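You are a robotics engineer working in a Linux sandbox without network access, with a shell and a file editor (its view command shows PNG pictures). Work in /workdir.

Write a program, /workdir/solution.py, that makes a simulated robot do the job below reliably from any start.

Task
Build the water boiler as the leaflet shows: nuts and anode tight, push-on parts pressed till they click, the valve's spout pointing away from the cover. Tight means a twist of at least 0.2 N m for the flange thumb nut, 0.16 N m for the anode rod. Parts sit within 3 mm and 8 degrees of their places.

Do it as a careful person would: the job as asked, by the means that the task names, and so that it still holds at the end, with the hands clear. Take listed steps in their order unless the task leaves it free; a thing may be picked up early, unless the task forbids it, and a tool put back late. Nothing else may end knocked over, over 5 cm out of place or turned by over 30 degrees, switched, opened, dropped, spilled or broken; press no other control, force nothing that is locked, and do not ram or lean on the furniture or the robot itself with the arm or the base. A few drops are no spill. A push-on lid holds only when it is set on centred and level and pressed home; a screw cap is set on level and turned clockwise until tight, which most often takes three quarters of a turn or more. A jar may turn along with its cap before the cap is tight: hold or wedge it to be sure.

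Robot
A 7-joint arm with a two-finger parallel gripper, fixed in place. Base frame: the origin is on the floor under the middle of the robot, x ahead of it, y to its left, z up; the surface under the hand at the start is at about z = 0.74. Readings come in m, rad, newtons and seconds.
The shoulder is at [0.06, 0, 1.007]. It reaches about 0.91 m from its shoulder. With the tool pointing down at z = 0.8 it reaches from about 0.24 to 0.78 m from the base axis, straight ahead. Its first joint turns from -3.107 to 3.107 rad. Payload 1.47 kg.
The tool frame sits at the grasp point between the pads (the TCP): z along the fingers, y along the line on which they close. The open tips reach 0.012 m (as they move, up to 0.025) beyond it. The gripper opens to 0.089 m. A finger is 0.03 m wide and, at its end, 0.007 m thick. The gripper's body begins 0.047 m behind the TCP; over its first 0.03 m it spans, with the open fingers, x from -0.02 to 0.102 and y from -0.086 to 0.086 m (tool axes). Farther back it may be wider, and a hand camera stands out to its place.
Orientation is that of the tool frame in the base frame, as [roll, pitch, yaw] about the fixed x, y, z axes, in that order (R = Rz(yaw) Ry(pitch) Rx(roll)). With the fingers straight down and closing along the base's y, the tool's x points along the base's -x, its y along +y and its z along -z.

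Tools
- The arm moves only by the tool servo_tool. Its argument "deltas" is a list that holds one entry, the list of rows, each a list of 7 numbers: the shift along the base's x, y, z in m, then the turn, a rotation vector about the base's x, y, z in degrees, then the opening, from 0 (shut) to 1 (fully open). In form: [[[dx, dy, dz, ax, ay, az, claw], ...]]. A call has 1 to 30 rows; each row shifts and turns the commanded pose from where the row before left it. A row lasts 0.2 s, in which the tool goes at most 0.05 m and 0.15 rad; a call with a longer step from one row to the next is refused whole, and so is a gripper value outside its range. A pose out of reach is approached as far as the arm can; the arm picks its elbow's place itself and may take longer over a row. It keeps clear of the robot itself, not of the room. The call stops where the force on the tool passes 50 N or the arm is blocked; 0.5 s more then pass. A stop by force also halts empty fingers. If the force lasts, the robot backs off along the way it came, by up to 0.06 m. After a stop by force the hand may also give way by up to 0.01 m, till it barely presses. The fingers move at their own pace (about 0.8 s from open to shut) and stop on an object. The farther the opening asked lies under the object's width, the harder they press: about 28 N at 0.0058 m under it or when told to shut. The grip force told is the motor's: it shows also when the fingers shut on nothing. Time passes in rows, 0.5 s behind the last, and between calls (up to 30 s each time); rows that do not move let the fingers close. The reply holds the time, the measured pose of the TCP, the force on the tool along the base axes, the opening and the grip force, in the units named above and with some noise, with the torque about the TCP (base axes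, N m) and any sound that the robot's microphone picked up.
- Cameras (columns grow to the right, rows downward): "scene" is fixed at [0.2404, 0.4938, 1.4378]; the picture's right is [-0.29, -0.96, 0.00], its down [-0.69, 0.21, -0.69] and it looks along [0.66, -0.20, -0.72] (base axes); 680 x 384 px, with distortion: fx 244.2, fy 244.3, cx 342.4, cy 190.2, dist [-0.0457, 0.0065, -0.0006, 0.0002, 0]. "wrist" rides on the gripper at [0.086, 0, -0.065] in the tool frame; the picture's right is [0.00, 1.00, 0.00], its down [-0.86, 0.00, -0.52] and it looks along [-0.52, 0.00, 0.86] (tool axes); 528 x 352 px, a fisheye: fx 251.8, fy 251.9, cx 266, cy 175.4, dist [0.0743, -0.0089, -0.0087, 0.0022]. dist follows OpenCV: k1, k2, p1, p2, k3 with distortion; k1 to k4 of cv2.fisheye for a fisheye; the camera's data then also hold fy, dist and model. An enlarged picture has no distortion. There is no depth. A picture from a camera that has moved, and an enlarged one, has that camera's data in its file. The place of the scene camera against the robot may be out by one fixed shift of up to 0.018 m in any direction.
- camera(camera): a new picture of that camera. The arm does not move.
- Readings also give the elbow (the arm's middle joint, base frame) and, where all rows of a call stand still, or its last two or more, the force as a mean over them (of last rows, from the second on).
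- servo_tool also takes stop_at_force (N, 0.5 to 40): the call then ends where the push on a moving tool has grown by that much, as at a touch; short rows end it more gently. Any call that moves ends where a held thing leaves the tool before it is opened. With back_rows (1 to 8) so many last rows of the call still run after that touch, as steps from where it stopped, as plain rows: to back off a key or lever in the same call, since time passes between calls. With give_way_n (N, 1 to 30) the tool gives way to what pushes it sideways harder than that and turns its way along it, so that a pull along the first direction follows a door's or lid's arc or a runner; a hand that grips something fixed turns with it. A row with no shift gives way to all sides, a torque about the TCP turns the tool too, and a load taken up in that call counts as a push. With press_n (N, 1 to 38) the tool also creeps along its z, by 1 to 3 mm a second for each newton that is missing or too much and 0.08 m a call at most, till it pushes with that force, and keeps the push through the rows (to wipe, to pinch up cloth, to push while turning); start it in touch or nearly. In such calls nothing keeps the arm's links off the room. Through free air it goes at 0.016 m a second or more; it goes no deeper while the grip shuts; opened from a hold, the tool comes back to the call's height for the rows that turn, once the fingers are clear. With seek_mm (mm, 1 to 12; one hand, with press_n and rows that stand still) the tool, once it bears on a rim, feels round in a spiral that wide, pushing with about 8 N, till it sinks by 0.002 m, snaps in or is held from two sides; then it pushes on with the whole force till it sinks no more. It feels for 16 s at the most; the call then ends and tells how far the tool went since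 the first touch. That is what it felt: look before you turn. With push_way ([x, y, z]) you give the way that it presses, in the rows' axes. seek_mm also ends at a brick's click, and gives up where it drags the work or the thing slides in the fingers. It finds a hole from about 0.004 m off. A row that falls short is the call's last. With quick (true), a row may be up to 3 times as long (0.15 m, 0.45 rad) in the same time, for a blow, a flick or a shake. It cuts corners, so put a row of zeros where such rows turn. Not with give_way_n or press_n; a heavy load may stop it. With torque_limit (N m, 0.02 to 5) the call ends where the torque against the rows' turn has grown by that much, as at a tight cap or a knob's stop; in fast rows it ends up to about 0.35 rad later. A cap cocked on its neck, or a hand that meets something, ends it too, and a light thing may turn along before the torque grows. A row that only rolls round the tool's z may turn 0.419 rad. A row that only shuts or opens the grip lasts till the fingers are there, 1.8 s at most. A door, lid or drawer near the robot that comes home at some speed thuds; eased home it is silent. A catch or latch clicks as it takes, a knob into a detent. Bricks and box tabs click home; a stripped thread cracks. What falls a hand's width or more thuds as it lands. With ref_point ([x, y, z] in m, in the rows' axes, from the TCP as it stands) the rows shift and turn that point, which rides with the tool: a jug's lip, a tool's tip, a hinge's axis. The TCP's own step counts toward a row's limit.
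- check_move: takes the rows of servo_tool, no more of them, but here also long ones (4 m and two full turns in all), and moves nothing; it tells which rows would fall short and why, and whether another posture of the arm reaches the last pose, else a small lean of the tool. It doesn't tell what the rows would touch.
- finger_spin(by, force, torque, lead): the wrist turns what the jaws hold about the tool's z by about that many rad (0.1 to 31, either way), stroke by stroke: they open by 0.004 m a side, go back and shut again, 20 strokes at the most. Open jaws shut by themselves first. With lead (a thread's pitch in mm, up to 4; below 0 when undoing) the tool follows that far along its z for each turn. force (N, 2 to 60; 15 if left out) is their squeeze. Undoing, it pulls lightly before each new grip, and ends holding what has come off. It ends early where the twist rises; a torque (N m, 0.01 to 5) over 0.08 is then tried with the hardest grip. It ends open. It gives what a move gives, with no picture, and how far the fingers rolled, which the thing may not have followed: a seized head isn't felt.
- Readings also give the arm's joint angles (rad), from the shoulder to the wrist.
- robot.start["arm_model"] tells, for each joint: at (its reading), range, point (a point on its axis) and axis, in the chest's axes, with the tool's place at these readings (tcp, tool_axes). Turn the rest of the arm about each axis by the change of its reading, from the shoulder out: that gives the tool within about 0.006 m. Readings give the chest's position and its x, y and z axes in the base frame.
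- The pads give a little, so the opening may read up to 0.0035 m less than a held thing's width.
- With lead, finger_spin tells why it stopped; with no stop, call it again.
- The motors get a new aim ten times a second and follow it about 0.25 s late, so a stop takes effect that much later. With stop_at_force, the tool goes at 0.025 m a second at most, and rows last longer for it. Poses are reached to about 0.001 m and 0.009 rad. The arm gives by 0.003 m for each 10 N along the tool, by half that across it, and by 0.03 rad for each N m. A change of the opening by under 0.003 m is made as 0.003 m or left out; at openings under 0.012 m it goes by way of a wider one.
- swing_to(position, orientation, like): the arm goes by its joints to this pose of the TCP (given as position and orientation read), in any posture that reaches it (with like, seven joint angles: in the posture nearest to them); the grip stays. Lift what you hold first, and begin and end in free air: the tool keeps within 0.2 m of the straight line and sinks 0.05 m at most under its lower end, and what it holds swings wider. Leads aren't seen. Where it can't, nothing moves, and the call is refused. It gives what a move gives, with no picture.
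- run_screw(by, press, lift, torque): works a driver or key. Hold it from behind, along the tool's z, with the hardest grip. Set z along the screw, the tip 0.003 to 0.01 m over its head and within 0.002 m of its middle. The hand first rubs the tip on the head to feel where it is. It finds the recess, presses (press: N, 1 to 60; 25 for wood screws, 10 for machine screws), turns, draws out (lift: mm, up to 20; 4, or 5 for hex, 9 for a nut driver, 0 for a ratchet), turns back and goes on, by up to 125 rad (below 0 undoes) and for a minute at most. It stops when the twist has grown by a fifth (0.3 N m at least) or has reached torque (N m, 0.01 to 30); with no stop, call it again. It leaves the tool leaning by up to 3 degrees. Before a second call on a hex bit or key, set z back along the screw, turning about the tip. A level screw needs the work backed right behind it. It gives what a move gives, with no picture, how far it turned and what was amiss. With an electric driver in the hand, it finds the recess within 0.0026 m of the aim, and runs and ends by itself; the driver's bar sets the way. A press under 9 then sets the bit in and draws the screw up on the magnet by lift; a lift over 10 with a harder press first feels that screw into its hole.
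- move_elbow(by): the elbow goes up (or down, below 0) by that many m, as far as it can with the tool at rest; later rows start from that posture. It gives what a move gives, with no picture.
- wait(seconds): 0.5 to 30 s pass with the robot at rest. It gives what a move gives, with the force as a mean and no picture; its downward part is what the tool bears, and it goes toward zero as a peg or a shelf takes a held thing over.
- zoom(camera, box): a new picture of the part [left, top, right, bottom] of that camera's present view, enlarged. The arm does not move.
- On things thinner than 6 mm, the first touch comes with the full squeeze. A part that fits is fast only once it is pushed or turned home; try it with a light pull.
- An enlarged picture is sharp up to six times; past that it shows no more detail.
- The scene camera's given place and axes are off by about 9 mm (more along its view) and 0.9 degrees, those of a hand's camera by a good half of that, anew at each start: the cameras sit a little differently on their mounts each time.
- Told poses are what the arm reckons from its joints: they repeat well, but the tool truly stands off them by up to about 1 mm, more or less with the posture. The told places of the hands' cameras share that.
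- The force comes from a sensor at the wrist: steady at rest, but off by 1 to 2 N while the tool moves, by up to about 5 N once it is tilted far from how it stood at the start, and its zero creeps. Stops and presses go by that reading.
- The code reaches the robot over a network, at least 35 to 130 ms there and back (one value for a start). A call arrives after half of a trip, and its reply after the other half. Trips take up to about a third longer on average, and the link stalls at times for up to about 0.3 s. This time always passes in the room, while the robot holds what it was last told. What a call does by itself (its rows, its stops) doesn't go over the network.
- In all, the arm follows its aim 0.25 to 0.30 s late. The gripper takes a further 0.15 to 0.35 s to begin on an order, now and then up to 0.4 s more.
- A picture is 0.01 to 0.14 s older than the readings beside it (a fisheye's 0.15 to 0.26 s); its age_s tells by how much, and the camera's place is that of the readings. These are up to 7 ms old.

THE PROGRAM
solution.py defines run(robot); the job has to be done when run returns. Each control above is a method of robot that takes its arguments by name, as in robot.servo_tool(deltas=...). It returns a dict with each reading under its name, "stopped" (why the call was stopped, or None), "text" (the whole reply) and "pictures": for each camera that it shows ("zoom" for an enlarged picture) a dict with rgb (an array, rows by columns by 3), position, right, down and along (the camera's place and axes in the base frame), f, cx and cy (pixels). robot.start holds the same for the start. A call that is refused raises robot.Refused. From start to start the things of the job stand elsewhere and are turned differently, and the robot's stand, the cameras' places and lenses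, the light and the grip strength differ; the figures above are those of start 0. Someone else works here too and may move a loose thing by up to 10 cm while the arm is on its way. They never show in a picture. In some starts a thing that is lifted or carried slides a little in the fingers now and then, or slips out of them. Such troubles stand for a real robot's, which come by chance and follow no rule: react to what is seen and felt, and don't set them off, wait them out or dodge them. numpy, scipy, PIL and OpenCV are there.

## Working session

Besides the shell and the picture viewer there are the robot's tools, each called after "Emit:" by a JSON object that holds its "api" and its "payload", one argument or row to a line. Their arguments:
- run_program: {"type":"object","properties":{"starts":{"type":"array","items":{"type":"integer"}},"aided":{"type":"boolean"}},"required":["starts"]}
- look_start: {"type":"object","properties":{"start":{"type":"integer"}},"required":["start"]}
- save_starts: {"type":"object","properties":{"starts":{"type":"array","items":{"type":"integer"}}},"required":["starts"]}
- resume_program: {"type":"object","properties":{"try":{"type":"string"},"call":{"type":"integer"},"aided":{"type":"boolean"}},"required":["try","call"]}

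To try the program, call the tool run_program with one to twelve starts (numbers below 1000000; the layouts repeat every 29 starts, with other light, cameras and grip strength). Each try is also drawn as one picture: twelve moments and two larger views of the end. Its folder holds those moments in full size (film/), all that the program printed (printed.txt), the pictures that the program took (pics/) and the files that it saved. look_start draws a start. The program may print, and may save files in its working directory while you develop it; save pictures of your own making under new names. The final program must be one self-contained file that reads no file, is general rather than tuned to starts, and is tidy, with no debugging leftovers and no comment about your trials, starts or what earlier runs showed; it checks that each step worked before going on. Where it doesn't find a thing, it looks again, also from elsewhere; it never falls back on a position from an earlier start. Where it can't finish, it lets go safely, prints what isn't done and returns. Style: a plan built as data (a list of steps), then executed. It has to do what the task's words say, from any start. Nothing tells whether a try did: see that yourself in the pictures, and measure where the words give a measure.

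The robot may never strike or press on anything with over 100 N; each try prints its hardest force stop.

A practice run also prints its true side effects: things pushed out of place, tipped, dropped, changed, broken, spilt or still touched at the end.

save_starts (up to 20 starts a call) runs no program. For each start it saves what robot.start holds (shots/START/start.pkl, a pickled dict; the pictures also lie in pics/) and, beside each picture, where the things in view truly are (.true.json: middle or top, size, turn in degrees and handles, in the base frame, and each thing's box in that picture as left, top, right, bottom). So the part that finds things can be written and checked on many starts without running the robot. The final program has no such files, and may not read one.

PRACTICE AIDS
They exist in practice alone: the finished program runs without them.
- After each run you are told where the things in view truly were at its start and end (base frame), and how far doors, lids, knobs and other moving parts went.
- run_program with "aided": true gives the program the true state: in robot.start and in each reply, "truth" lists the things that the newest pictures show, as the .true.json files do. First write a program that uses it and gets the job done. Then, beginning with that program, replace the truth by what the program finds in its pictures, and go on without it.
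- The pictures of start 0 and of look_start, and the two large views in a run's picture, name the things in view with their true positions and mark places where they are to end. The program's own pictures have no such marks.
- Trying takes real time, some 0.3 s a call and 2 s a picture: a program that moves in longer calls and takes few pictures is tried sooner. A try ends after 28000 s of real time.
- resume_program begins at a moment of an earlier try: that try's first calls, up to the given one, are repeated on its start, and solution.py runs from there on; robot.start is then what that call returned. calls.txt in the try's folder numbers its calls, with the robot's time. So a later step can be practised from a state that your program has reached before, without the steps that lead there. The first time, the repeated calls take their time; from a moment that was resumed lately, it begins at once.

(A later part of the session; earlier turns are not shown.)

```bash
cd /workdir && cat > ex/fb.py <<'E'
exec(open('dev.py').read())
def follow(K,q,pose,W,pull=0,ref=None):
    for _ in range(3):
        T,pts,ax=K.forward(q); miss=np.r_[pose[:3,3]-T[:3,3],.3*turn_between(T,pose)]
        J=np.vstack([np.cross(ax,T[:3,3]-pts).T,.3*ax.T])
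        q=q+W*np.linalg.lstsq(J*W,miss,rcond=1e-3)[0]
    return q
legs=[]
for run,s in(('032',199),('028',147),('032',197),('032',202)):
  D=studies(run,s); K=Kinematics(D['model']); tr=D['trace']; names={int(l.split()[0]):l.split()[3] for l in open(D['dir']+'/calls.txt') if l.split()[0].isdigit()}
  for a,b in zip(tr,tr[1:]):
    if names.get(b[0])=='servo_tool' and norm(turn_between(a[2],b[2]))>.5 and norm(a[2][:2,3]-b[2][:2,3])>.01:
        g=K.solve(b[2],0)
        if g is not None: legs.append((K,a,b,g))
print(len(legs))
out=[]
for K,a,b,g in legs[::2]:
    q=a[3]
    for sh in np.linspace(0,1,20)[1:]:
        p=K.forward(a[3]+sh*(g-a[3]))[0]; p[2,3]=a[2][2,3]+sh*(b[2][2,3]-a[2][2,3]); q=follow(K,q,p,np.ones(7))
    out.append((b[0],min(tilt(a[2]),tilt(b[2]))/DEG,a[3][2],g[2],q[2],b[3][2],b[3][6]))
out=np.array(out); print(out[out[:,1]<140].round(2)[:40])
for m in (out[:,1]<140,out[:,1]>=140): print(np.percentile(abs(out[m,3]-out[m,5]),[50,90,100]),np.percentile(abs(out[m,4]-out[m,5]),[50,90,100]))
E
python3 ex/fb.py; ls ex; cat ex/r5.py 2>/dev/null | head -40
```

```text
622
[[ 909.    137.83   -0.07    0.04   -0.23   -0.22    0.91]
 [ 980.    129.05    0.44    0.18    0.61    0.61   -1.33]
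 [1223.    120.01    0.06   -0.11   -0.12   -0.12    2.4 ]
 [1284.    119.78    0.65   -0.05   -0.14   -0.14    2.53]
 [1344.    121.49    0.86    0.      0.57    0.52   -0.08]
 [1571.    120.07    0.78    0.06    0.21    0.24    0.21]
 [ 602.    138.98    0.88   -0.02   -0.18   -0.46    0.48]
 [ 621.    136.28   -0.37    0.     -0.57   -0.54    0.92]
 [ 711.    130.09    0.46    0.02    0.21    0.19   -2.36]
 [ 722.    129.93    0.32    0.05    0.22    0.22    0.74]
 [ 874.    119.9     0.02   -0.12   -0.31   -0.34    2.27]
 [1086.    120.18    0.79    0.06    0.23    0.25    0.21]
 [ 704.    119.72    0.36    0.18    0.59    0.63   -1.97]
 [ 837.    129.92    0.6     0.08    0.24    0.42    1.12]
 [1044.    120.18    1.21    0.02    0.99    0.97   -1.34]
 [1282.    138.74    0.52    0.09    0.08    0.09    0.65]
 [1300.    130.78   -0.44    0.     -0.11   -0.09    0.  ]
 [ 634.    130.21    0.28   -0.04   -0.2    -0.21   -2.44]
 [ 645.    139.73    0.01    0.     -0.11   -0.1     0.01]
 [ 817.    139.89   -0.18    0.02    0.1     0.14   -1.24]
 [ 828.    130.61    0.     -0.      0.06    0.08   -0.78]
 [ 991.    130.1     0.84   -0.      0.58    0.57   -0.25]
 [1034.    125.46    0.93   -0.      0.42    0.34    0.04]
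 [1058.    138.17    0.54   -0.13   -0.29   -0.3     1.29]
 [1068.    130.1    -0.48    0.02   -0.31   -0.19    1.04]
 [1239.    130.04    0.17   -0.08   -0.19   -0.12    2.13]
 [1277.    119.9     0.09    0.01   -0.39   -0.29    0.19]
 [1311.    129.37    0.33    0.07   -0.05   -0.05    0.66]]
[0.1888 0.5297 0.953 ] [0.0222 0.102  0.2878]
[0.2706 0.572  1.07  ] [0.0135 0.0406 0.1167]
base.py
cal.py
col.py
colplot.py
crops.py
det.py
devrun.py
dims3.py
dims4.py
dims5.py
dims_el.py
dims_parts.py
dims_tank.py
drop.py
e1.py
e2.py
e3.py
e4.py
fa.py
fb.py
hand.py
hook.py
plan.py
r1.py
r2.py
r3.py
r4.py
s1.py
scn.py
show.py
t_col.py
t_col2.py
t_held.py
t_plan.py
t_route.py
t_stand.py
t_study.py
t_why.py
t_wood.py
tables.py
why.py
x1.py
x2.py
x3.py
x4.py
x5.py
xlib.py
```

```bash
cd /workdir && awk '/^_run=run/{f=1} f' runs/030_start160/solution.py | cut -c1-260; cat mk.sh; cat ed.py; sed -n 1,12p ex/scn.py | cut -c1-200; cat ex/r2.py; cat ex/t_route.py | head -30; cat ex/plan.py | head -40
```

```text
#!/bin/bash
cd /workdir; cat src/*.py ex/devrun.py "$@" > solution.py && python3 -m py_compile solution.py
def sub(p,*pairs):
    s=open(p).read()
    for a,b in pairs:
        assert s.count(a)==1,(p,a,s.count(a)); s=s.replace(a,b)
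    open(p,'w').write(s)
def swap(p,start,end,new):
    s=open(p).read(); i=s.index(start); j=s.index(end,i+1) if end else len(s); open(p,'w').write(s[:i]+new+s[j:])
exec(open('/workdir/dev.py').read())
def one(s):
    D,P,T=tiles(s); t0=time.time(); S=Scene(np.array([.06,0,1.007])); c=table_outline(TopView(P)); S.set_table(c); S.search(P)
    bad=[]
    for t in D['truth'].values():
        k=NAMES.get(t['name'])
        if k:
            e=min([norm(th.middle[:2]-t['centre'][:2]) for th in S.of_kind(k) if th.trust]+[1])
            if e>.003: bad.append((k,round(e*1000)))
    print('%2d'%s,' '.join('%2d'%(99*t.trust) for t in S.things),bad,round(time.time()-t0),flush=True); return s,(c,[(t.kind,t.pose,t.trust) for t in S.things])
if __name__=='__main__':
    cv2.setNumThreads(1)
PLAN[:]=PLAN[-4:]
exec(open('dev.py').read())
D=studies('023','2'); r,sc,th,P=state(D,504,'study'); th.pose,th.trust=r['pose'],r['trust']; B=builder(D,sc)
T={n:(p,q) for n,t,p,q,f,w,ff in D['trace']}
B.held=th; B.grip=inverse(T[512][0])@th.pose; B.span=.0292; a=B.arm; a.width=.0287; a.opening=.021
a.aim=a.pose=T[519][0]; a.joints=T[519][1]; rel=sc.relief(th)
def glide(*poses,**k):
    for p in poses: print(p[:3,3].round(3),p[:3,2].round(2),round(rel.room(apply(p@B.grip,th.shape.skin),2).min()/MM), a.kinematics.solve(p,0) is not None)
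    a.aim=poses[-1]; print()
B.glide=glide; a.raise_elbow=lambda:0; B.look_at_held=lambda:sys.exit()
B.put_aside()
exec(open('/workdir/dev.py').read())
import _all
SC=pickle.load(open('data/scenes.pkl','rb')); CAL=pickle.load(open('data/cal.pkl','rb'))
class FR: pass
def builder(s):
    r=FR(); r.start=pickle.load(open(f'shots/{s}/start.pkl','rb')); B=Builder(r); B.arm.mount=CAL[s][0]; c,th=SC[s]; B.scene.set_table(c)
    for t,(k,p,q) in zip(B.scene.things,th): t.pose,t.trust=p,q
    e,st=B.scene.of_kind('element')[0],B.scene.of_kind('stand')[0]
    if not st.trust: st.pose=standing_at(*e.pose[:2,3],yaw=heading(e.pose[:3,0]))
    return B
def one(s):
    B=builder(s); out=[]; t0=time.time()
    B.locate=lambda t:None
    def take(t,g):
        a=t.pose@inverse(g.grip); b=g.target@inverse(g.grip); f=lambda a:round(np.arctan2(a[2,0],-a[2,2])/DEG)
        cur.append('%s%d/%d%s:%.1f'%('' if t.kind==st.part else t.kind+' ',f(a),f(b),'e' if abs(g.grip[1,2])>.5 else 'r' if abs(a[2,1])>.1 else '',g.cost)); B.last=t
    def set_down(p): B.last.pose=p
    B.take=take; B.set_down=set_down
    for st in PLAN:
        cur=[]; t=max(B.scene.of_kind(st.part),key=lambda t:t.trust); t1=time.time()
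        try:
            if st.part=='cover': B.clear_round_tank(st)
            B.fetch(st,t)
        except Trouble as e: cur.append('FAIL')
        if len(cur)>1 or cur[0]=='FAIL' or float(cur[0].split(':')[1])>4 or time.time()-t1>5: out.append(f"{st.part}[{' > '.join(cur)}]{round(time.time()-t1)}s")
        B.scene.things.remove(t); B.scene.tank.shape=B.scene.tank.shape.joined(t.shape,st.pose(st.home))
    print(s,' '.join(out),'| total',round(time.time()-t0),flush=True)
if __name__=='__main__':
    cv2.setNumThreads(1)
    import multiprocessing as mp
    mp.get_context('fork').Pool(2).map(one,[int(a) for a in sys.argv[1:]] or ALL,1)
```

```bash
cd /workdir && python3 - <<'E'
from ed import *
sub('src/40_arm.py',
('''    def solve(self, pose, spare=0.12):''','''    def lag(self, joints, pose):
        """How far the tool is from a pose, and how it moves with each joint."""
        reached, points, axes = self.forward(joints)
        return (np.r_[pose[:3, 3] - reached[:3, 3], 0.3 * turn_between(reached, pose)],
                np.vstack([np.cross(axes, reached[:3, 3] - points).T, 0.3 * axes.T]))

    def follow(self, joints, pose):
        """The posture in which rows bring the arm to a pose nearby: the joints move as little as they can."""
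        for _ in range(2):
            miss, rates = self.lag(joints, pose)
            step = np.linalg.lstsq(rates, miss, rcond=0.02)[0]
            joints = joints + step / max(1, 2 * np.abs(step).max())
        return joints

    def solve(self, pose, spare=0.12):'''),
('''            reached, points, axes = self.forward(joints)
            miss = np.r_[pose[:3, 3] - reached[:3, 3], 0.3 * turn_between(reached, pose)]
            if norm(miss) < 2e-4:
                break
            left, gains, right = np.linalg.svd(np.vstack([np.cross(axes, reached[:3, 3] - points).T, 0.3 * axes.T]))
''','''            miss, rates = self.lag(joints, pose)
            if norm(miss) < 2e-4:
                break
            left, gains, right = np.linalg.svd(rates)
'''),
('''3 * (norm(points[3, :2] - MAST) - 0.07)]''','''3 * (norm(self.forward(joints)[1][3, :2] - MAST) - 0.07)]'''),
('''        ways = (0.045 * axes[5], -0.045 * axes[5], *np.outer(np.arange(5), 0.06 * back))
        skin = np.vstack([ball(points[4] + way, 0.05) for way in ways])
''','''        skin = np.vstack([ball(points[4] + along * back + aside * axes[5], 0.05) for along, aside in FOREARM])
'''),
('''STILL = np.zeros(6)
''','''FOREARM = np.array([(0, 45), (0, -47), (40, -47), (80, -42), (60, 0), (130, -20), (120, 0), (180, 0), (240, 0)]) * MM
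STILL = np.zeros(6)
'''),
('''        self.heard, self.tint, self.free_force = "", np.zeros(3), np.zeros(3)
''','''        self.clicks, self.tint, self.free_force = 0, np.zeros(3), np.zeros(3)
'''),
('''        self.heard += reply["text"]

    def call''','''        self.listen(reply)

    def listen(self, reply):
        """Counts the parts that have snapped in, less those that have popped out again."""
        heard = "".join(line for line in reply["text"].splitlines() if line.startswith("heard"))
        self.clicks += heard.count("snap") + heard.count("click") - heard.count("pop")

    def call'''),
('''        self.heard += reply["text"]
        return Picture''','''        self.listen(reply)
        return Picture'''),
('''    def raise_elbow(self):
        """Near the robot the elbow sinks aside as the hand turns, till it would meet the body."""
        for _ in range(3):
            if self.joints[1] < -0.2 and abs(self.joints[2]) > 0.3:
''','''    def raise_elbow(self, is_cramped=False):
        """The elbow sinks aside as the hand turns; that matters near the robot's body, and where the forearm has little room."""
        for _ in range(3):
            if abs(self.joints[2]) > (0.15 if is_cramped else 0.3 if self.joints[1] < -0.2 else np.inf):
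'''))
sub('src/75_pilot.py',
('''        postures = arm.joints + np.outer(shares, joints - arm.joints)
        poses = np.array([arm.aim] + [arm.kinematics.forward(posture)[0] for posture in postures[1:]])
''','''        poses = np.array([arm.aim] + [arm.kinematics.forward(arm.joints + share * (joints - arm.joints))[0] for share in shares[1:]])
        postures = itertools.accumulate(poses[1:], arm.kinematics.follow, initial=arm.joints)
'''),
('''                arm.raise_elbow()

    def glide''','''                room = relief.room(arm.kinematics.forearm(arm.joints), 20).min(initial=1)
                arm.raise_elbow(room < arm.pose[2, 3] - goal[2, 3] + APPROACH + 0.03)

    def glide'''))
sub('src/70_plan.py',
('''            if low is not None and self.relief.room(self.arm.kinematics.forearm(low), 16).min(initial=1) > 0.01:
''','''            room = 0 if low is None else self.relief.room(self.arm.kinematics.forearm(low), 20).min(initial=1)
            if room > 0.012:
'''),
('''                                         + 8 * max(low[0] - 1.55, 0))''','''                                         + 8 * max(low[0] - 1.55, 0) + 20 * max(0.05 - room, 0))'''),
('''"cover": (0.078, 0.02)}''','''"cover": (0.0645, 0.058)}'''))
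sub('src/80_build.py',
('''    """Carries out the steps of the plan."""

''','''    """Carries out the steps of the plan."""

    def __init__(self, robot):
        super().__init__(robot)
        self.pushed_on, self.clicks_before = [], 0   # the steps that ended with a click, and the count before a press

'''),
('''        while True:
            if not self.locate(thing):''','''        while True:
            self.secure()
            if not self.locate(thing):'''),
('''        """A part that is jolted may pop loose and snap in again; that is not the click of the new one."""
        heard = self.arm.heard
        return heard.count("snap") + heard.count("click") > heard.count("pop")
''','''        return self.arm.clicks > self.clicks_before
'''),
('''    def press_home(self, step, thing):
        height, opening = PRESS_SPOTS.get(thing.kind, (2 * thing.shape.middle[2], 0.0))
        self.come_over(thing, height, opening)
        self.lower(0.05)
        self.press()
        if not self.has_clicked():
            raise Trouble(f"the {step.part} did not click")
''','''    def press_home(self, thing):
        """Presses on a part in its place with the finger tips; returns whether it clicked."""
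        height, opening = PRESS_SPOTS.get(thing.kind, (2 * thing.shape.middle[2], 0.0))
        self.come_over(thing, height + 3 * MM, opening)
        self.lower(0.053)
        self.press()
        self.leave(thing)
        return self.has_clicked()

    def secure(self):
        """Presses the push-on parts once more, the newest first, for as long as one is heard to be loose."""
        arm, tank = self.arm, self.scene.tank
        for step in reversed(self.pushed_on):
            if arm.clicks < len(self.pushed_on) - self.loose:
                self.clicks_before = arm.clicks
                self.press_home(Thing(step.part, SHAPES[step.part], tank.pose @ step.pose(step.home)))
        self.loose = max(len(self.pushed_on) - arm.clicks, 0)
'''),
('''        self.pushed_on, self.clicks_before = [], 0   # the steps that ended with a click, and the count before a press
''','''        self.pushed_on = []      # the steps that have ended with a click
        self.loose = 0           # how many of their parts have popped out and could not be pressed in again
        self.clicks_before = 0
'''),
('''        target = self.fetch(step, thing)
        self.arm.heard = ""
''','''        target = self.fetch(step, thing)
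        self.clicks_before = self.arm.clicks
'''),
('''        elif step.fastening == "click" and not self.has_clicked():
            self.press_home(step, thing)
            self.leave(thing)
''','''        elif step.fastening == "click" and not self.has_clicked() and not self.press_home(thing):
            raise Trouble(f"the {step.part} did not click")
'''),
('''            self.arm.heard = ""
            raise''','''            self.clicks_before = self.arm.clicks
            raise'''),
('''        scene.things.remove(thing)
''','''        if step.fastening == "click":
            self.pushed_on.append(step)
        scene.things.remove(thing)
'''),
('''    builder.back_off()
    print("Not done: " + ", ".join(step.part for step in steps) if steps else "The boiler is built.")''','''    is_secure = builder.persist("last check", lambda count: builder.secure()) and not builder.loose
    builder.back_off()
    undone = [step.part for step in steps] + ["pressing in a part that has popped loose"] * (not is_secure)
    print("Not done: " + ", ".join(undone) if undone else "The boiler is built.")'''))
E
grep -n "heard\|clicks" src/*.py
```

```text
src/40_arm.py:96:        self.clicks, self.tint, self.free_force = 0, np.zeros(3), np.zeros(3)
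src/40_arm.py:111:        heard = "".join(line for line in reply["text"].splitlines() if line.startswith("heard"))
src/40_arm.py:112:        self.clicks += heard.count("snap") + heard.count("click") - heard.count("pop")
src/80_build.py:199:        self.clicks_before = 0
src/80_build.py:318:        return self.arm.clicks > self.clicks_before
src/80_build.py:321:        """Presses straight down, harder and harder, till the part clicks or slides in the fingers."""
src/80_build.py:422:        """Presses the push-on parts once more, the newest first, for as long as one is heard to be loose."""
src/80_build.py:425:            if arm.clicks < len(self.pushed_on) - self.loose:
src/80_build.py:426:                self.clicks_before = arm.clicks
src/80_build.py:428:        self.loose = max(len(self.pushed_on) - arm.clicks, 0)
src/80_build.py:435:        self.clicks_before = self.arm.clicks
src/80_build.py:459:            self.clicks_before = self.arm.clicks
```

```bash
cd /workdir && cat > mkres.py <<'E'
# python3 mkres.py RUN START CALL FIRST_STEP LAST_STEP CLICKS -> ex/res.py (state for resume_program)
import sys,pickle,base64
run,s,n,a,b,c=sys.argv[1:7]; n=int(n)
D=pickle.load(open(f'keep/{run}_start{s}/rec.pkl','rb'))
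r=min([x for x in D['rec'] if 'things' in x]+D['stud'],key=lambda x:abs((x['n'] if 'n' in x else x['pics'][-1][0] if x.get('pics') else -999)-n))
S=dict(things=r['things'],built=r['built'],**{k:D[k] for k in('corners','mount','told','tint','model')})
open('ex/res.py','w').write(f'''
import base64
_S=pickle.loads(base64.b64decode({base64.b64encode(pickle.dumps(_S:=S))!r}))
_lens=pickle.loads(base64.b64decode({base64.b64encode(pickle.dumps({k:v for k,v in __import__('json').load(open(f'keep/{run}_start{s}/pics/000_wrist.json')).items()}))!r}))
_done=[st for st in PLAN[:{a}] if st.fastening=='click']; PLAN[:]=PLAN[{a}:{b}]
def _survey(B,turned):
    A,sc=B.arm,B.scene; A.mount,A.told_mount,A.tint=_S['mount'],_S['told'],_S['tint']; sc.set_table(_S['corners'])
    sc.things=[Thing(k,SHAPES[k],p,t) for k,p,t in _S['things']]; sc.tank=sc.things[0]
    for k,p in _S['built']: sc.tank.shape=sc.tank.shape.joined(SHAPES[k],p)
    B.pushed_on=list(_done); A.clicks={c}; G['R'].n={n}
Builder.survey=_survey
_init=Arm.__init__
def _arm(s,robot):
    st=dict(robot.start); st.update(_S['model'])
    if 'wrist' not in st.get('pictures',{{}}): st['pictures']=robot.camera(camera='wrist')['pictures']
    robot.start=st; _init(s,robot)
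Arm.__init__=_arm
_wrap(Arm,'raise_elbow',lambda s,c=False:c and print('   CRAMPED',s.joints.round(2),s.pose[:3,3]),lambda s,r,c=False:c and print('        ->',s.joints.round(2),s.pose[:3,3]))
''')
E
python3 mkres.py 032 199 1323 15 16 4 && ./mk.sh ex/hook.py ex/res.py && sed -n 1320,1326p keep/032_start199/calls.txt; python3 -c "
exec(open('dev.py').read()); print([(i,s.part) for i,s in enumerate(PLAN)][11:])"; timeout 500 python3 ex/plan.py 25 0 7 10 2>&1 | cut -c1-400
```

```text
1320 2598.2 s servo_tool
1321 2599.0 s servo_tool
1322 2599.0 s zoom
1323 2602.5 s servo_tool
1324 2603.3 s servo_tool
1325 2603.5 s zoom
1326 2610.8 s servo_tool
[(11, 'thermostat'), (12, 'anode cap'), (13, 'cover'), (14, 'lamp'), (15, 'knob'), (16, 'blue collar'), (17, 'red collar'), (18, 'pipe cap'), (19, 'valve')]
25 gasket[FAIL]0s element[FAIL]0s bush[FAIL]0s bush[FAIL]0s bush[FAIL]0s bush[FAIL]0s nut[FAIL]0s nut[FAIL]0s nut[FAIL]0s nut[FAIL]0s anode[FAIL]0s thermostat[FAIL]0s anode cap[FAIL]0s cover[FAIL]0s lamp[FAIL]0s knob[FAIL]0s blue collar[FAIL]0s red collar[FAIL]0s pipe cap[FAIL]0s valve[FAIL]0s | total 0
7 gasket[FAIL]0s element[FAIL]0s bush[FAIL]0s bush[FAIL]0s bush[FAIL]0s bush[FAIL]0s nut[FAIL]0s nut[FAIL]0s nut[FAIL]0s nut[FAIL]0s anode[FAIL]0s thermostat[FAIL]0s anode cap[FAIL]0s cover[FAIL]0s lamp[FAIL]0s knob[FAIL]0s blue collar[FAIL]0s red collar[FAIL]0s pipe cap[FAIL]0s valve[FAIL]0s | total 0
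10 gasket[FAIL]0s element[FAIL]0s bush[FAIL]0s bush[FAIL]0s bush[FAIL]0s bush[FAIL]0s nut[FAIL]0s nut[FAIL]0s nut[FAIL]0s nut[FAIL]0s anode[FAIL]0s thermostat[FAIL]0s anode cap[FAIL]0s cover[FAIL]0s lamp[FAIL]0s knob[FAIL]0s blue collar[FAIL]0s red collar[FAIL]0s pipe cap[FAIL]0s valve[FAIL]0s | total 0
0 gasket[FAIL]0s element[FAIL]0s bush[FAIL]0s bush[FAIL]0s bush[FAIL]0s bush[FAIL]0s nut[FAIL]0s nut[FAIL]0s nut[FAIL]0s nut[FAIL]0s anode[FAIL]0s thermostat[FAIL]0s anode cap[FAIL]0s cover[FAIL]5s lamp[FAIL]0s knob[FAIL]0s blue collar[FAIL]0s red collar[FAIL]0s pipe cap[FAIL]0s valve[FAIL]0s | total 5
```

```bash
cd /workdir && sed -i 's/B.locate=lambda t:None/B.locate=lambda t,n=0:True/' ex/plan.py && timeout 550 python3 ex/plan.py 25 0 7 10 2>&1 | cut -c1-400
```

```text
0 nut[0/0:1.6]7s thermostat[0/0e:2.4 > 50/-40:3.8]5s cover[15/15:2.0]10s lamp[50/-38:5.5]0s red collar[0/0:1.8]5s valve[-30/60r:4.3 > 0/0:0.7]1s | total 65
25 bush[30/30:4.0 > 0/0:1.0]11s nut[5/5:1.8]5s anode[0/2r:1.8 > 40/-45r:4.3]5s thermostat[50/-42r:4.6]0s lamp[5/5e:1.8 > 60/-30:6.0]3s valve[60/-30:4.3 > 0/0:1.3]5s | total 69
7 bush[5/5e:2.6 > 60/-30:5.9 > 0/0:0.9]9s nut[0/0:1.7]6s nut[0/0:1.2]5s nut[50/-45:6.9 > 0/0:0.9]7s anode[5/5r:3.7 > 50/-35:3.8]6s thermostat[0/0e:2.0 > 60/-30:3.5]5s lamp[50/-38:5.9]0s red collar[0/0:2.1]5s valve[60/-32:5.1 > 0/0:0.7]2s | total 73
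10 bush[0/0:2.2]6s thermostat[-5/-5e:2.6 > 60/-30:3.5]6s lamp[0/-1:1.1 > 60/-30:5.0]2s valve[-5/-6:1.4 > 50/-40r:4.6 > 0/0:0.8]16s | total 75
```

Emit:
{"api": "resume_program", "payload": {
  "try": "032_start199",
  "call": 1324
}}

```text
start 199: the program ran to its end; ended at 2745 s after 97 calls; force stops 0; side effects: none; picture: runs/033_start199/film.png
truly, at the start (base frame, m): boiler tank middle [0.438, 0.416, 0.812], turned -129.0 degrees; flange gasket middle [0.406, 0.161, 0.746], turned -23.0 degrees; heating element middle [0.602, 0.096, 0.794], turned -42.0 degrees; insulating bush middle [0.594, 0.344, 0.746], turned 125.0 degrees; insulating bush middle [0.362, 0.54, 0.746], turned 119.0 degrees; insulating bush middle [0.068, 0.425, 0.746], turned -90.0 degrees; insulating bush middle [0.301, 0.777, 0.746], turned 107.0 degrees; red pipe collar middle [0.225, 0.638, 0.745], turned 144.0 degrees; blue pipe collar middle [-0.004, 0.489, 0.745], turned 11.0 degrees; flange thumb nut middle [0.32, 0.233, 0.747], turned 126.0 degrees; flange thumb nut middle [0.564, 0.312, 0.747], turned 33.0 degrees; flange thumb nut middle [0.711, 0.08, 0.747], turned -64.0 degrees; flange thumb nut middle [0.452, 0.216, 0.747], turned -22.0 degrees; rod thermostat middle [0.829, 0.182, 0.759], turned 63.0 degrees; terminal cover middle [0.211, 0.491, 0.779], turned 61.0 degrees; thermostat knob middle [0.051, 0.65, 0.749], turned 129.0 degrees
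truly, at the end (base frame, m): boiler tank middle [0.438, 0.416, 0.812], turned -129.0 degrees; red pipe collar middle [0.225, 0.638, 0.745], turned 144.0 degrees; blue pipe collar middle [-0.004, 0.489, 0.745], turned 11.0 degrees; terminal cover middle [0.482, 0.471, 0.879], turned 51.0 degrees; thermostat knob middle [0.482, 0.471, 0.929], turned -100.0 degrees; anode cap middle [0.42, 0.364, 0.853], turned 112.0 degrees; pilot lens middle [0.358, 0.414, 0.853], turned 161.0 degrees; safety valve middle [0.019, 0.585, 0.752], turned 86.0 degrees; pipe end cap middle [0.133, 0.742, 0.753], turned 32.0 degrees; water boiler leaflet middle [0.685, 0.612, 0.873], turned -39.0 degrees; rod holder middle [0.656, 0.209, 0.785], turned -40.0 degrees
```

```bash
cd /workdir && ./lg.sh 033 199 | grep -v nudge | cut -c1-170 | head -40; python3 mkres.py 032 199 1343 15 16 3 && ./mk.sh ex/hook.py ex/res.py
```

```text
=== knob [1323] t 2603.3 cpu 0
 STUDY[1346] knob views 5 trust 0.84 at [0.117 0.564 0.757] tilt 88 
 take[1346] knob at [0.117 0.564 0.757] tilt 88 lean -30 58 roll 0.0 cost 6.8 w 34.2 50.2 grip [-18.7 -0. 27.7] 
 fit[1349] take knob d [ 1.5 -0.1 -0.3] [-1.2 -1.9 0. ] 0.84
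 held w 0.0332 27.8 f [-1.5 -0.1 -2.5] q [ 1.43 0.87 0.33 1.36 -0.66 1.38 -0.62]
 CRAMPED [ 0.27 0.88 0.99 2.01 0.56 0.63 -2.04] [0.1324 0.5541 0.819 ]
 -> [ 0.93 0.58 0.22 1.95 1.18 1.01 -2.38] [0.1327 0.554 0.8185]
 fit[1362] fit_held knob d [ 0.5 0.8 -0.2] [-0.2 -0.1 0.1] 0.77
 [1364] sv {'stop_at_force': 4} f [-2.5, 0.5, -2.0] w 0.0332 28.2 | stopped in row 3 touch
 foot [ 80. -337.6 0.6]
 release[1364] foot [ 80. -337.6 0.6] tilt 0.1 f [-2.5 0.5 -2. ] 
 STUDY[1388] knob views 5 trust 0.97 at [0.119 0.56 0.749] tilt 0 
 take[1388] knob at [0.119 0.56 0.749] tilt 0 lean 0 0 roll -0.0 cost 0.7 w 34.2 50.2 grip [ 0. 0. 27.] 
 fit[1391] take knob d [ 0.6 -0.3 -0. ] [-0. 0. 0.] 0.83
 held w 0.0341 27.1 f [-1.8 0.1 -2.8] q [ 1.22 0.58 0.27 1.84 -0.22 0.75 0.75]
 fit[1400] fit_held knob d [ 0.5 -0.7 -0.5] [ 0.2 -0.3 0.2] 0.85
 fit[1401] look_at_tank tank d [ 3. -0.9 -0.1] [-0. 0.1 0. ] 0.89
 fit[1401] look_at_tank tank d [ 3. -0.9 -0.1] [-0. 0.1 0. ] 0.89
 fit[1400] sight gasket d [ 0.1 0.1 -0. ] [-0. -0. -0.] 0.69
 [1403] sv {'stop_at_force': 5} f [-2.0, 0.4, -1.8] w 0.0341 27.5 | stopped in row 4 touch
 foot [-71.6 3. 181.6]
 [1411] sv {} f [-4.5, -3.5, 21.2] w 0.0341 26.9 | heard: snap 
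 foot [-71.7 3.3 180.6]
 release[1413] foot [-71.6 3.4 180.5] tilt 0.4 f [-2.1 0. 1.3] 
 fit[1417] look_at_tank tank d [ 3. -1.1 -0.2] [0. 0.1 0. ] 0.9
 fit[1417] look_at_tank tank d [ 3.1 -1.1 -0.2] [0. 0.1 0. ] 0.89
 fit[1418] looks_home knob d [ 0.1 -0. 0.4] [-2.4 -0.3 -0. ] 0.89
 LOOKS HOME knob True
The knob is in place.
The boiler is built.
```

Emit:
{"api": "resume_program", "payload": {
  "try": "032_start199",
  "call": 1343
}}

```text
start 199: the program ran to its end; ended at 2768 s after 92 calls; force stops 0; side effects: none; picture: runs/034_start199/film.png
truly, at the start (base frame, m): boiler tank middle [0.438, 0.416, 0.812], turned -129.0 degrees; flange gasket middle [0.406, 0.161, 0.746], turned -23.0 degrees; heating element middle [0.602, 0.096, 0.794], turned -42.0 degrees; insulating bush middle [0.594, 0.344, 0.746], turned 125.0 degrees; insulating bush middle [0.362, 0.54, 0.746], turned 119.0 degrees; insulating bush middle [0.068, 0.425, 0.746], turned -90.0 degrees; insulating bush middle [0.301, 0.777, 0.746], turned 107.0 degrees; red pipe collar middle [0.225, 0.638, 0.745], turned 144.0 degrees; blue pipe collar middle [-0.004, 0.489, 0.745], turned 11.0 degrees; flange thumb nut middle [0.32, 0.233, 0.747], turned 126.0 degrees; flange thumb nut middle [0.564, 0.312, 0.747], turned 33.0 degrees; flange thumb nut middle [0.711, 0.08, 0.747], turned -64.0 degrees; flange thumb nut middle [0.452, 0.216, 0.747], turned -22.0 degrees; rod thermostat middle [0.829, 0.182, 0.759], turned 63.0 degrees; terminal cover middle [0.211, 0.491, 0.779], turned 61.0 degrees; thermostat knob middle [0.051, 0.65, 0.749], turned 129.0 degrees
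truly, at the end (base frame, m): boiler tank middle [0.438, 0.417, 0.812], turned -129.0 degrees; red pipe collar middle [0.225, 0.638, 0.745], turned 144.0 degrees; blue pipe collar middle [-0.004, 0.489, 0.745], turned 11.0 degrees; terminal cover middle [0.482, 0.471, 0.879], turned 51.0 degrees; thermostat knob middle [0.482, 0.471, 0.929], turned -66.0 degrees; anode cap middle [0.42, 0.364, 0.853], turned 112.0 degrees; pilot lens middle [0.358, 0.414, 0.853], turned 161.0 degrees; safety valve middle [0.019, 0.585, 0.752], turned 86.0 degrees; pipe end cap middle [0.133, 0.742, 0.753], turned 32.0 degrees; water boiler leaflet middle [0.685, 0.612, 0.873], turned -39.0 degrees; rod holder middle [0.656, 0.209, 0.785], turned -40.0 degrees
```

```bash
cd /workdir && ./lg.sh 034 199 | cut -c1-170 | head -70
```

```text
=== knob [1343] t 2635.4 cpu 0
 [1344] sv {} f [-2.2, -0.2, -1.9] w 0.0 20.2 | stops so far: 1 
 [1345] sv {} f [-2.2, -0.2, -2.0] w 0.0 20.5 | stops so far: 1 
 [1346] sv {} f [-2.0, 0.0, -2.2] w 0.0 20.9 | stops so far: 1 
 [1347] sv {} f [-1.7, -0.1, -2.7] w 0.0 20.7 | stops so far: 1 
 [1348] sv {} f [-1.8, 0.0, -2.6] w 0.0 20.5 | stops so far: 1 
 [1349] sv {'stop_at_force': 5} f [-2.0, -0.5, -1.4] w 0.0 22.0 | stops so far: 1 / stopped in row 11 touch
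 [1350] sv {} f [-3.1, -2.2, 3.5] w 0.0 21.6 | stops so far: 1 
 nudge [-0. -0.1 -2.5] -> [-1.3 -2.2 6.1] z 889.4
 [1351] sv {} f [-2.9, -2.4, 6.5] w 0.0 21.7 | stops so far: 1 
 nudge [-0.3 -0.4 -2.5] -> [-1.1 -2.4 9.1] z 889.4
 [1352] sv {} f [-3.9, -4.0, 10.0] w 0.0 21.8 | stops so far: 1 
 nudge [-0.2 -0.5 -2.5] -> [-2.1 -4. 12.6] z 889.3
 [1353] sv {} f [-4.8, -3.5, 14.3] w 0.0 21.7 | stops so far: 1 
 nudge [-0.4 -0.8 -2.5] -> [-3. -3.5 16.9] z 889.3
 [1354] sv {} f [-4.7, -3.5, 17.8] w 0.0 22.8 | stops so far: 1 
 nudge [-0.6 -0.7 -2.5] -> [-2.9 -3.5 20.4] z 889.2
 [1355] sv {} f [-4.6, -3.8, 21.0] w 0.0 21.8 | stops so far: 1 
 nudge [-0.6 -0.7 -2.5] -> [-2.8 -3.8 23.6] z 889.2
 [1356] sv {} f [-4.0, -3.5, 23.9] w 0.0 22.9 | stops so far: 1 
 nudge [-0.6 -0.8 -2.5] -> [-2.2 -3.5 26.5] z 889.2
 [1357] sv {} f [-4.5, -4.6, 30.1] w 0.0 21.4 | stops so far: 1 
 nudge [-0.4 -0.7 -2.5] -> [-2.7 -4.6 32.7] z 889.1
 [1358] sv {} f [-5.5, -6.2, 34.0] w 0.0 22.4 | stops so far: 1 
 nudge [-0.5 -0.9 -2.5] -> [-3.7 -6.2 36.6] z 889.1
 [1359] sv {} f [-4.8, -3.5, 36.0] w 0.0 21.9 | stops so far: 1 
 nudge [-0.7 -1.2 -1.7] -> [-3. -3.5 38.6] z 889.1
 [1360] sv {} f [-4.0, -2.5, 36.9] w 0.0 22.2 | stops so far: 1 
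 nudge [-0.6 -0.7 -1.3] -> [-2.2 -2.5 39.5] z 889.1
 [1361] sv {} f [-4.5, -3.3, 38.8] w 0.0 21.7 | stops so far: 1 
 nudge [-0.4 -0.5 -1.3] -> [-2.7 -3.3 41.4] z 889.0
 [1362] sv {} f [-4.5, -3.4, 42.0] w 0.0 21.9 | stops so far: 1 
 nudge [-0.5 -0.7 -1.3] -> [-2.7 -3.4 44.6] z 889.0
 [1363] sv {} f [-3.9, -2.7, 43.0] w 0.0 22.3 | stops so far: 1 
 nudge [-0.5 -0.7 -1.3] -> [-2.1 -2.7 45.6] z 889.0
 [1364] sv {} f [-6.5, -6.9, 15.1] w 0.0 21.8 | stops so far: 1 
 nudge [ 6.5 9.4 20.5] -> [-4.7 -6.9 17.7] z 889.4
 [1365] sv {} f [-1.7, 1.7, 0.0] w 0.0 21.8 | stops so far: 1 
 nudge [-0.9 -1.4 8. ] -> [0.1 1.7 2.6] z 889.3
 [1366] sv {} f [-1.8, 0.2, -2.7] w 0.0 20.5 | stops so far: 1 
 [1367] sv {} f [-1.8, 0.1, -2.7] w 0.058 0.1 | stops so far: 1 
 [1368] sv {} f [-1.9, -0.1, -2.6] w 0.058 0.0 | stops so far: 1 
 [1369] sv {} f [-2.1, -0.2, -2.6] w 0.058 0.0 | stops so far: 1 
 [1370] sv {} f [-1.2, -0.5, -2.2] w 0.058 0.2 | stops so far: 1 
 [1371] sv {} f [-1.8, -0.1, -2.5] w 0.058 0.0 | stops so far: 1 
 [1372] sv {'stop_at_force': 5} f [-2.0, -0.6, -1.7] w 0.058 0.0 | stops so far: 1 / stopped in row 11 touch
 [1373] sv {} f [-2.5, -1.4, 1.6] w 0.058 0.9 | stops so far: 1 
 nudge [-0. -0.1 -2.5] -> [-0.7 -1.3 4.1] z 925.4
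 [1374] sv {} f [-1.8, -0.7, 3.9] w 0.0583 1.8 | stops so far: 1 
 nudge [-0.1 -0.3 -2.5] -> [ 0. -0.6 6.4] z 925.3
 [1375] sv {} f [-2.5, -1.7, 6.7] w 0.0589 2.6 | stops so far: 1 
 nudge [ 0. -0.1 -2.5] -> [-0.7 -1.6 9.2] z 925.2
 [1376] sv {} f [-5.5, -3.4, 12.7] w 0.0611 10.2 | heard: snap / stops so far: 1 
 nudge [-0.1 -0.3 -2.5] -> [-3.7 -3.3 15.2] z 924.4
 [1377] sv {} f [-3.8, -1.3, 4.2] w 0.0536 2.8 | stops so far: 1 
 nudge [0.3 0.8 6.8] -> [-2. -1.2 6.7] z 926.3
 [1378] sv {} f [-1.3, 0.8, -0.9] w 0.0583 0.0 | stops so far: 1 / stopped in row 2: the held thing left the tool
 nudge [-0.4 -0.2 3. ] -> [0.5 0.9 1.6] z 925.5
 [1379] sv {} f [-2.1, -0.2, -2.8] w 0.0583 0.0 | stops so far: 1 
 [1380] sv {} f [-2.0, 0.0, -2.6] w 0.0883 0.0 | stops so far: 1 
 [1381] sv {} f [-2.0, 0.1, -2.9] w 0.0883 0.0 | stops so far: 1 
 [1382] swing_to {} f [-1.9, 0.2, -2.6] w 0.0883 0.0 | stops so far: 1 
 [1383] sv {} f [-2.1, 0.2, -2.5] w 0.0883 0.0 | stops so far: 1 
 [1385] sv {} f [-1.9, 0.0, -2.2] w 0.0883 0.0 | stops so far: 1 
 [1386] sv {} f [-2.0, 0.0, -2.3] w 0.0883 0.1 | stops so far: 1 
 [1387] sv {} f [-2.2, 0.1, -2.4] w 0.0883 0.0 | stops so far: 1 
 [1389] sv {} f [-1.9, -0.2, -2.7] w 0.0883 0.0 | stops so far: 1 
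 [1390] sv {} f [-1.8, -0.1, -2.7] w 0.0883 0.0 | stops so far: 1 
 [1392] sv {} f [-1.9, 0.1, -2.7] w 0.0883 0.1 | stops so far: 1 
 [1393] sv {} f [-1.7, 0.1, -2.7] w 0.0883 0.3 | stops so far: 1 
```

```bash
cd /workdir && python3 - <<'E'
from ed import *
sub('src/70_plan.py',('''"cover": (0.0645, 0.058)}''','''"cover": (0.078, 0.02)}
BESIDE_KNOB = (0.0645, 0.058)'''))
sub('src/80_build.py',('''0.0))
        self.come_over(thing, height + 3 * MM''','''0.0))
        if thing.kind == "cover" and not self.scene.of_kind("knob"):
            height, opening = BESIDE_KNOB
        self.come_over(thing, height + 3 * MM'''))
E
grep -B8 -A4 -m1 "passed its limit" keep/032_start189/log.txt | sed -e "s/ t [0-9.]* p \[[^]]*\]//" -e "s/ tq \[[^]]*\]//" | cut -c1-170; python3 -c "
exec(open('dev.py').read()); print(true_of(201).get('rod holder'))
D=studies('032',201)
for r in D['stud'][::6]: print(r['n'],[(k,p[:2,3].round(3),round(heading(p[:3,0])/DEG)) for k,p,t in r['things'] if k=='rack'])
"; for d in keep/0{23,27,28,32}*; do grep -m1 -H -o "\[[0-9]*\] [a-z_]* {[^}]*}.*stops so far.*" $d/log.txt | sed -e "s/ t [0-9.]* p \[[^]]*\]//" -e "s/ tq \[[^]]*\]//" | cut -c6-200; done
```

```text
      nudge [-0.1  0.  -2.5] -> [-1.2  0.3  3.7] z 939.7
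      nudge [-0.2  0.1 -2.5] -> [-0.7 -0.4  8.2] z 939.7
      nudge [-0.1 -0.1 -2.5] -> [-1.7 -0.1 11.4] z 939.7
      nudge [-0.3 -0.  -2.5] -> [-2.4 -0.2 16.2] z 939.5
      nudge [-0.5 -0.  -2.5] -> [-3.1  0.8 19.7] z 939.1
      nudge [-0.6  0.2 -2.5] -> [-3.8  0.4 22.9] z 938.9
      nudge [-0.8  0.1 -2.5] -> [-4.1  1.7 27.9] z 938.8
      nudge [-0.8  0.3 -2.5] -> [-5.7  2.7 31.7] z 938.8
  [1396] servo_tool {} f [-0.5, -0.7, 0.9] w 0.0 0.0 | heard: snap / stops so far: 1, the hardest at 57 N / stopped in row 3: the force on the tool passed its limit at 57
      nudge [-1.1  0.5 -2.5] -> [ 0.  -0.2  1. ] z 934.4
  [1397] servo_tool {} f [-0.2, -0.5, 0.3] w 0.0 0.0 | stops so far: 1, the hardest at 57 N 
      nudge [-0.  -0.   0.4] -> [0.3 0.  0.4] z 934.5
  [1398] servo_tool {} f [-0.7, -0.3, -0.2] w 0.0 0.1 | stops so far: 1, the hardest at 57 N 
None
607 [('rack', array([ 0.572, -0.254]), -61)]
1206 [('rack', array([ 0.572, -0.254]), -61)]
023_start2/log.txt:[521] servo_tool {} f [-0.9, -1.8, 1.4] w 0.0283 16.9 | stops so far: 1, the hardest at 52 N / stopped in row 17: the force on the tool passed its limit at 52 N (the readings a
023_start21/log.txt:[793] servo_tool {} f [-0.3, 1.7, 0.5] w 0.0256 16.8 | stops so far: 1 / stopped in row 1: the arm was blocked (hand on something outside); the commanded pose is now the measu
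023_start25/log.txt:[1483] servo_tool {} f [-0.1, -1.4, 3.0] w 0.0 22.5 | heard: snap / stops so far: 1, the hardest at 50 N / stopped in row 3: the force on the tool passed its limit at 50 N (th
023_start26/log.txt:[1004] servo_tool {} f [0.8, -1.1, -0.8] w 0.0 22.8 | heard: snap / stops so far: 1, the hardest at 50 N / stopped in row 3: the force on the tool passed its limit at 50 N (th
023_start28/log.txt:[1088] servo_tool {} f [-1.8, -0.3, 1.0] w 0.0 22.2 | heard: snap / stops so far: 1, the hardest at 50 N / stopped in row 3: the force on the tool passed its limit at 50 N (th
023_start5/log.txt:[1302] servo_tool {} f [0.7, 0.1, 1.3] w 0.0 22.3 | heard: snap / stops so far: 1, the hardest at 50 N / stopped in row 3: the force on the tool passed its limit at 50 N (the r
027_start130/log.txt:[1185] servo_tool {} f [-0.2, 0.1, 0.0] w 0.0 22.6 | heard: snap / stops so far: 1, the hardest at 50 N / stopped in row 3: the force on the tool passed its limit at 50 N (th
028_start146/log.txt:[1157] servo_tool {} f [0.2, -0.6, 0.9] w 0.0 21.9 | heard: snap / stops so far: 1, the hardest at 50 N / stopped in row 3: the force on the tool passed its limit at 50 N (th
028_start151/log.txt:[1042] servo_tool {} f [0.5, 0.5, 0.2] w 0.0 22.8 | heard: snap / stops so far: 1, the hardest at 50 N / stopped in row 3: the force on the tool passed its limit at 50 N (the
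032_start189/log.txt:[1396] servo_tool {} f [-0.5, -0.7, 0.9] w 0.0 0.0 | heard: snap / stops so far: 1, the hardest at 57 N / stopped in row 3: the force on the tool passed its limit at 57 N (th
032_start199/log.txt:[1340] servo_tool {'stop_at_force': 4} f [-2.1, 0.1, -2.0] w 0.0332 27.2 | the forearm leant on something, up to 19 N / heard: pop / stops so far: 1 / stopped in row 3: the a
032_start202/log.txt:[1423] servo_tool {} f [-1.1, -0.4, 1.2] w 0.0 21.7 | heard: snap / stops so far: 1, the hardest at 50 N / stopped in row 3: the force on the tool passed its limit at 50 N (t
```

```bash
cd /workdir && python3 - <<'E'
from ed import *
sub('src/40_arm.py',('''        self.listen(reply)

    def listen''','''        self.listen(reply)
        if "leant on" in reply["text"]:
            print("The arm has touched something.")

    def listen'''))
E
sed -i 's/blocked|left the tool"/blocked|left the tool|leant|heard: pop"/' tr.sh && cat >> ex/hook.py <<'E'
_wrap(Arm,'raise_elbow',lambda s,c=False:c and abs(s.joints[2])>.15 and print('   CRAMPED',_n(),s.joints.round(2),s.pose[:3,3]),lambda s,r,c=False:c and abs(s.joints[2])>.15 and print('        ->',s.joints.round(2),s.pose[:3,3]))
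E
sed -i '/^_wrap(Arm,.raise_elbow/d' mkres.py; ./mk.sh ex/hook.py && rm -rf src_035 && cp -r src src_035
```

```text
(no output)
```

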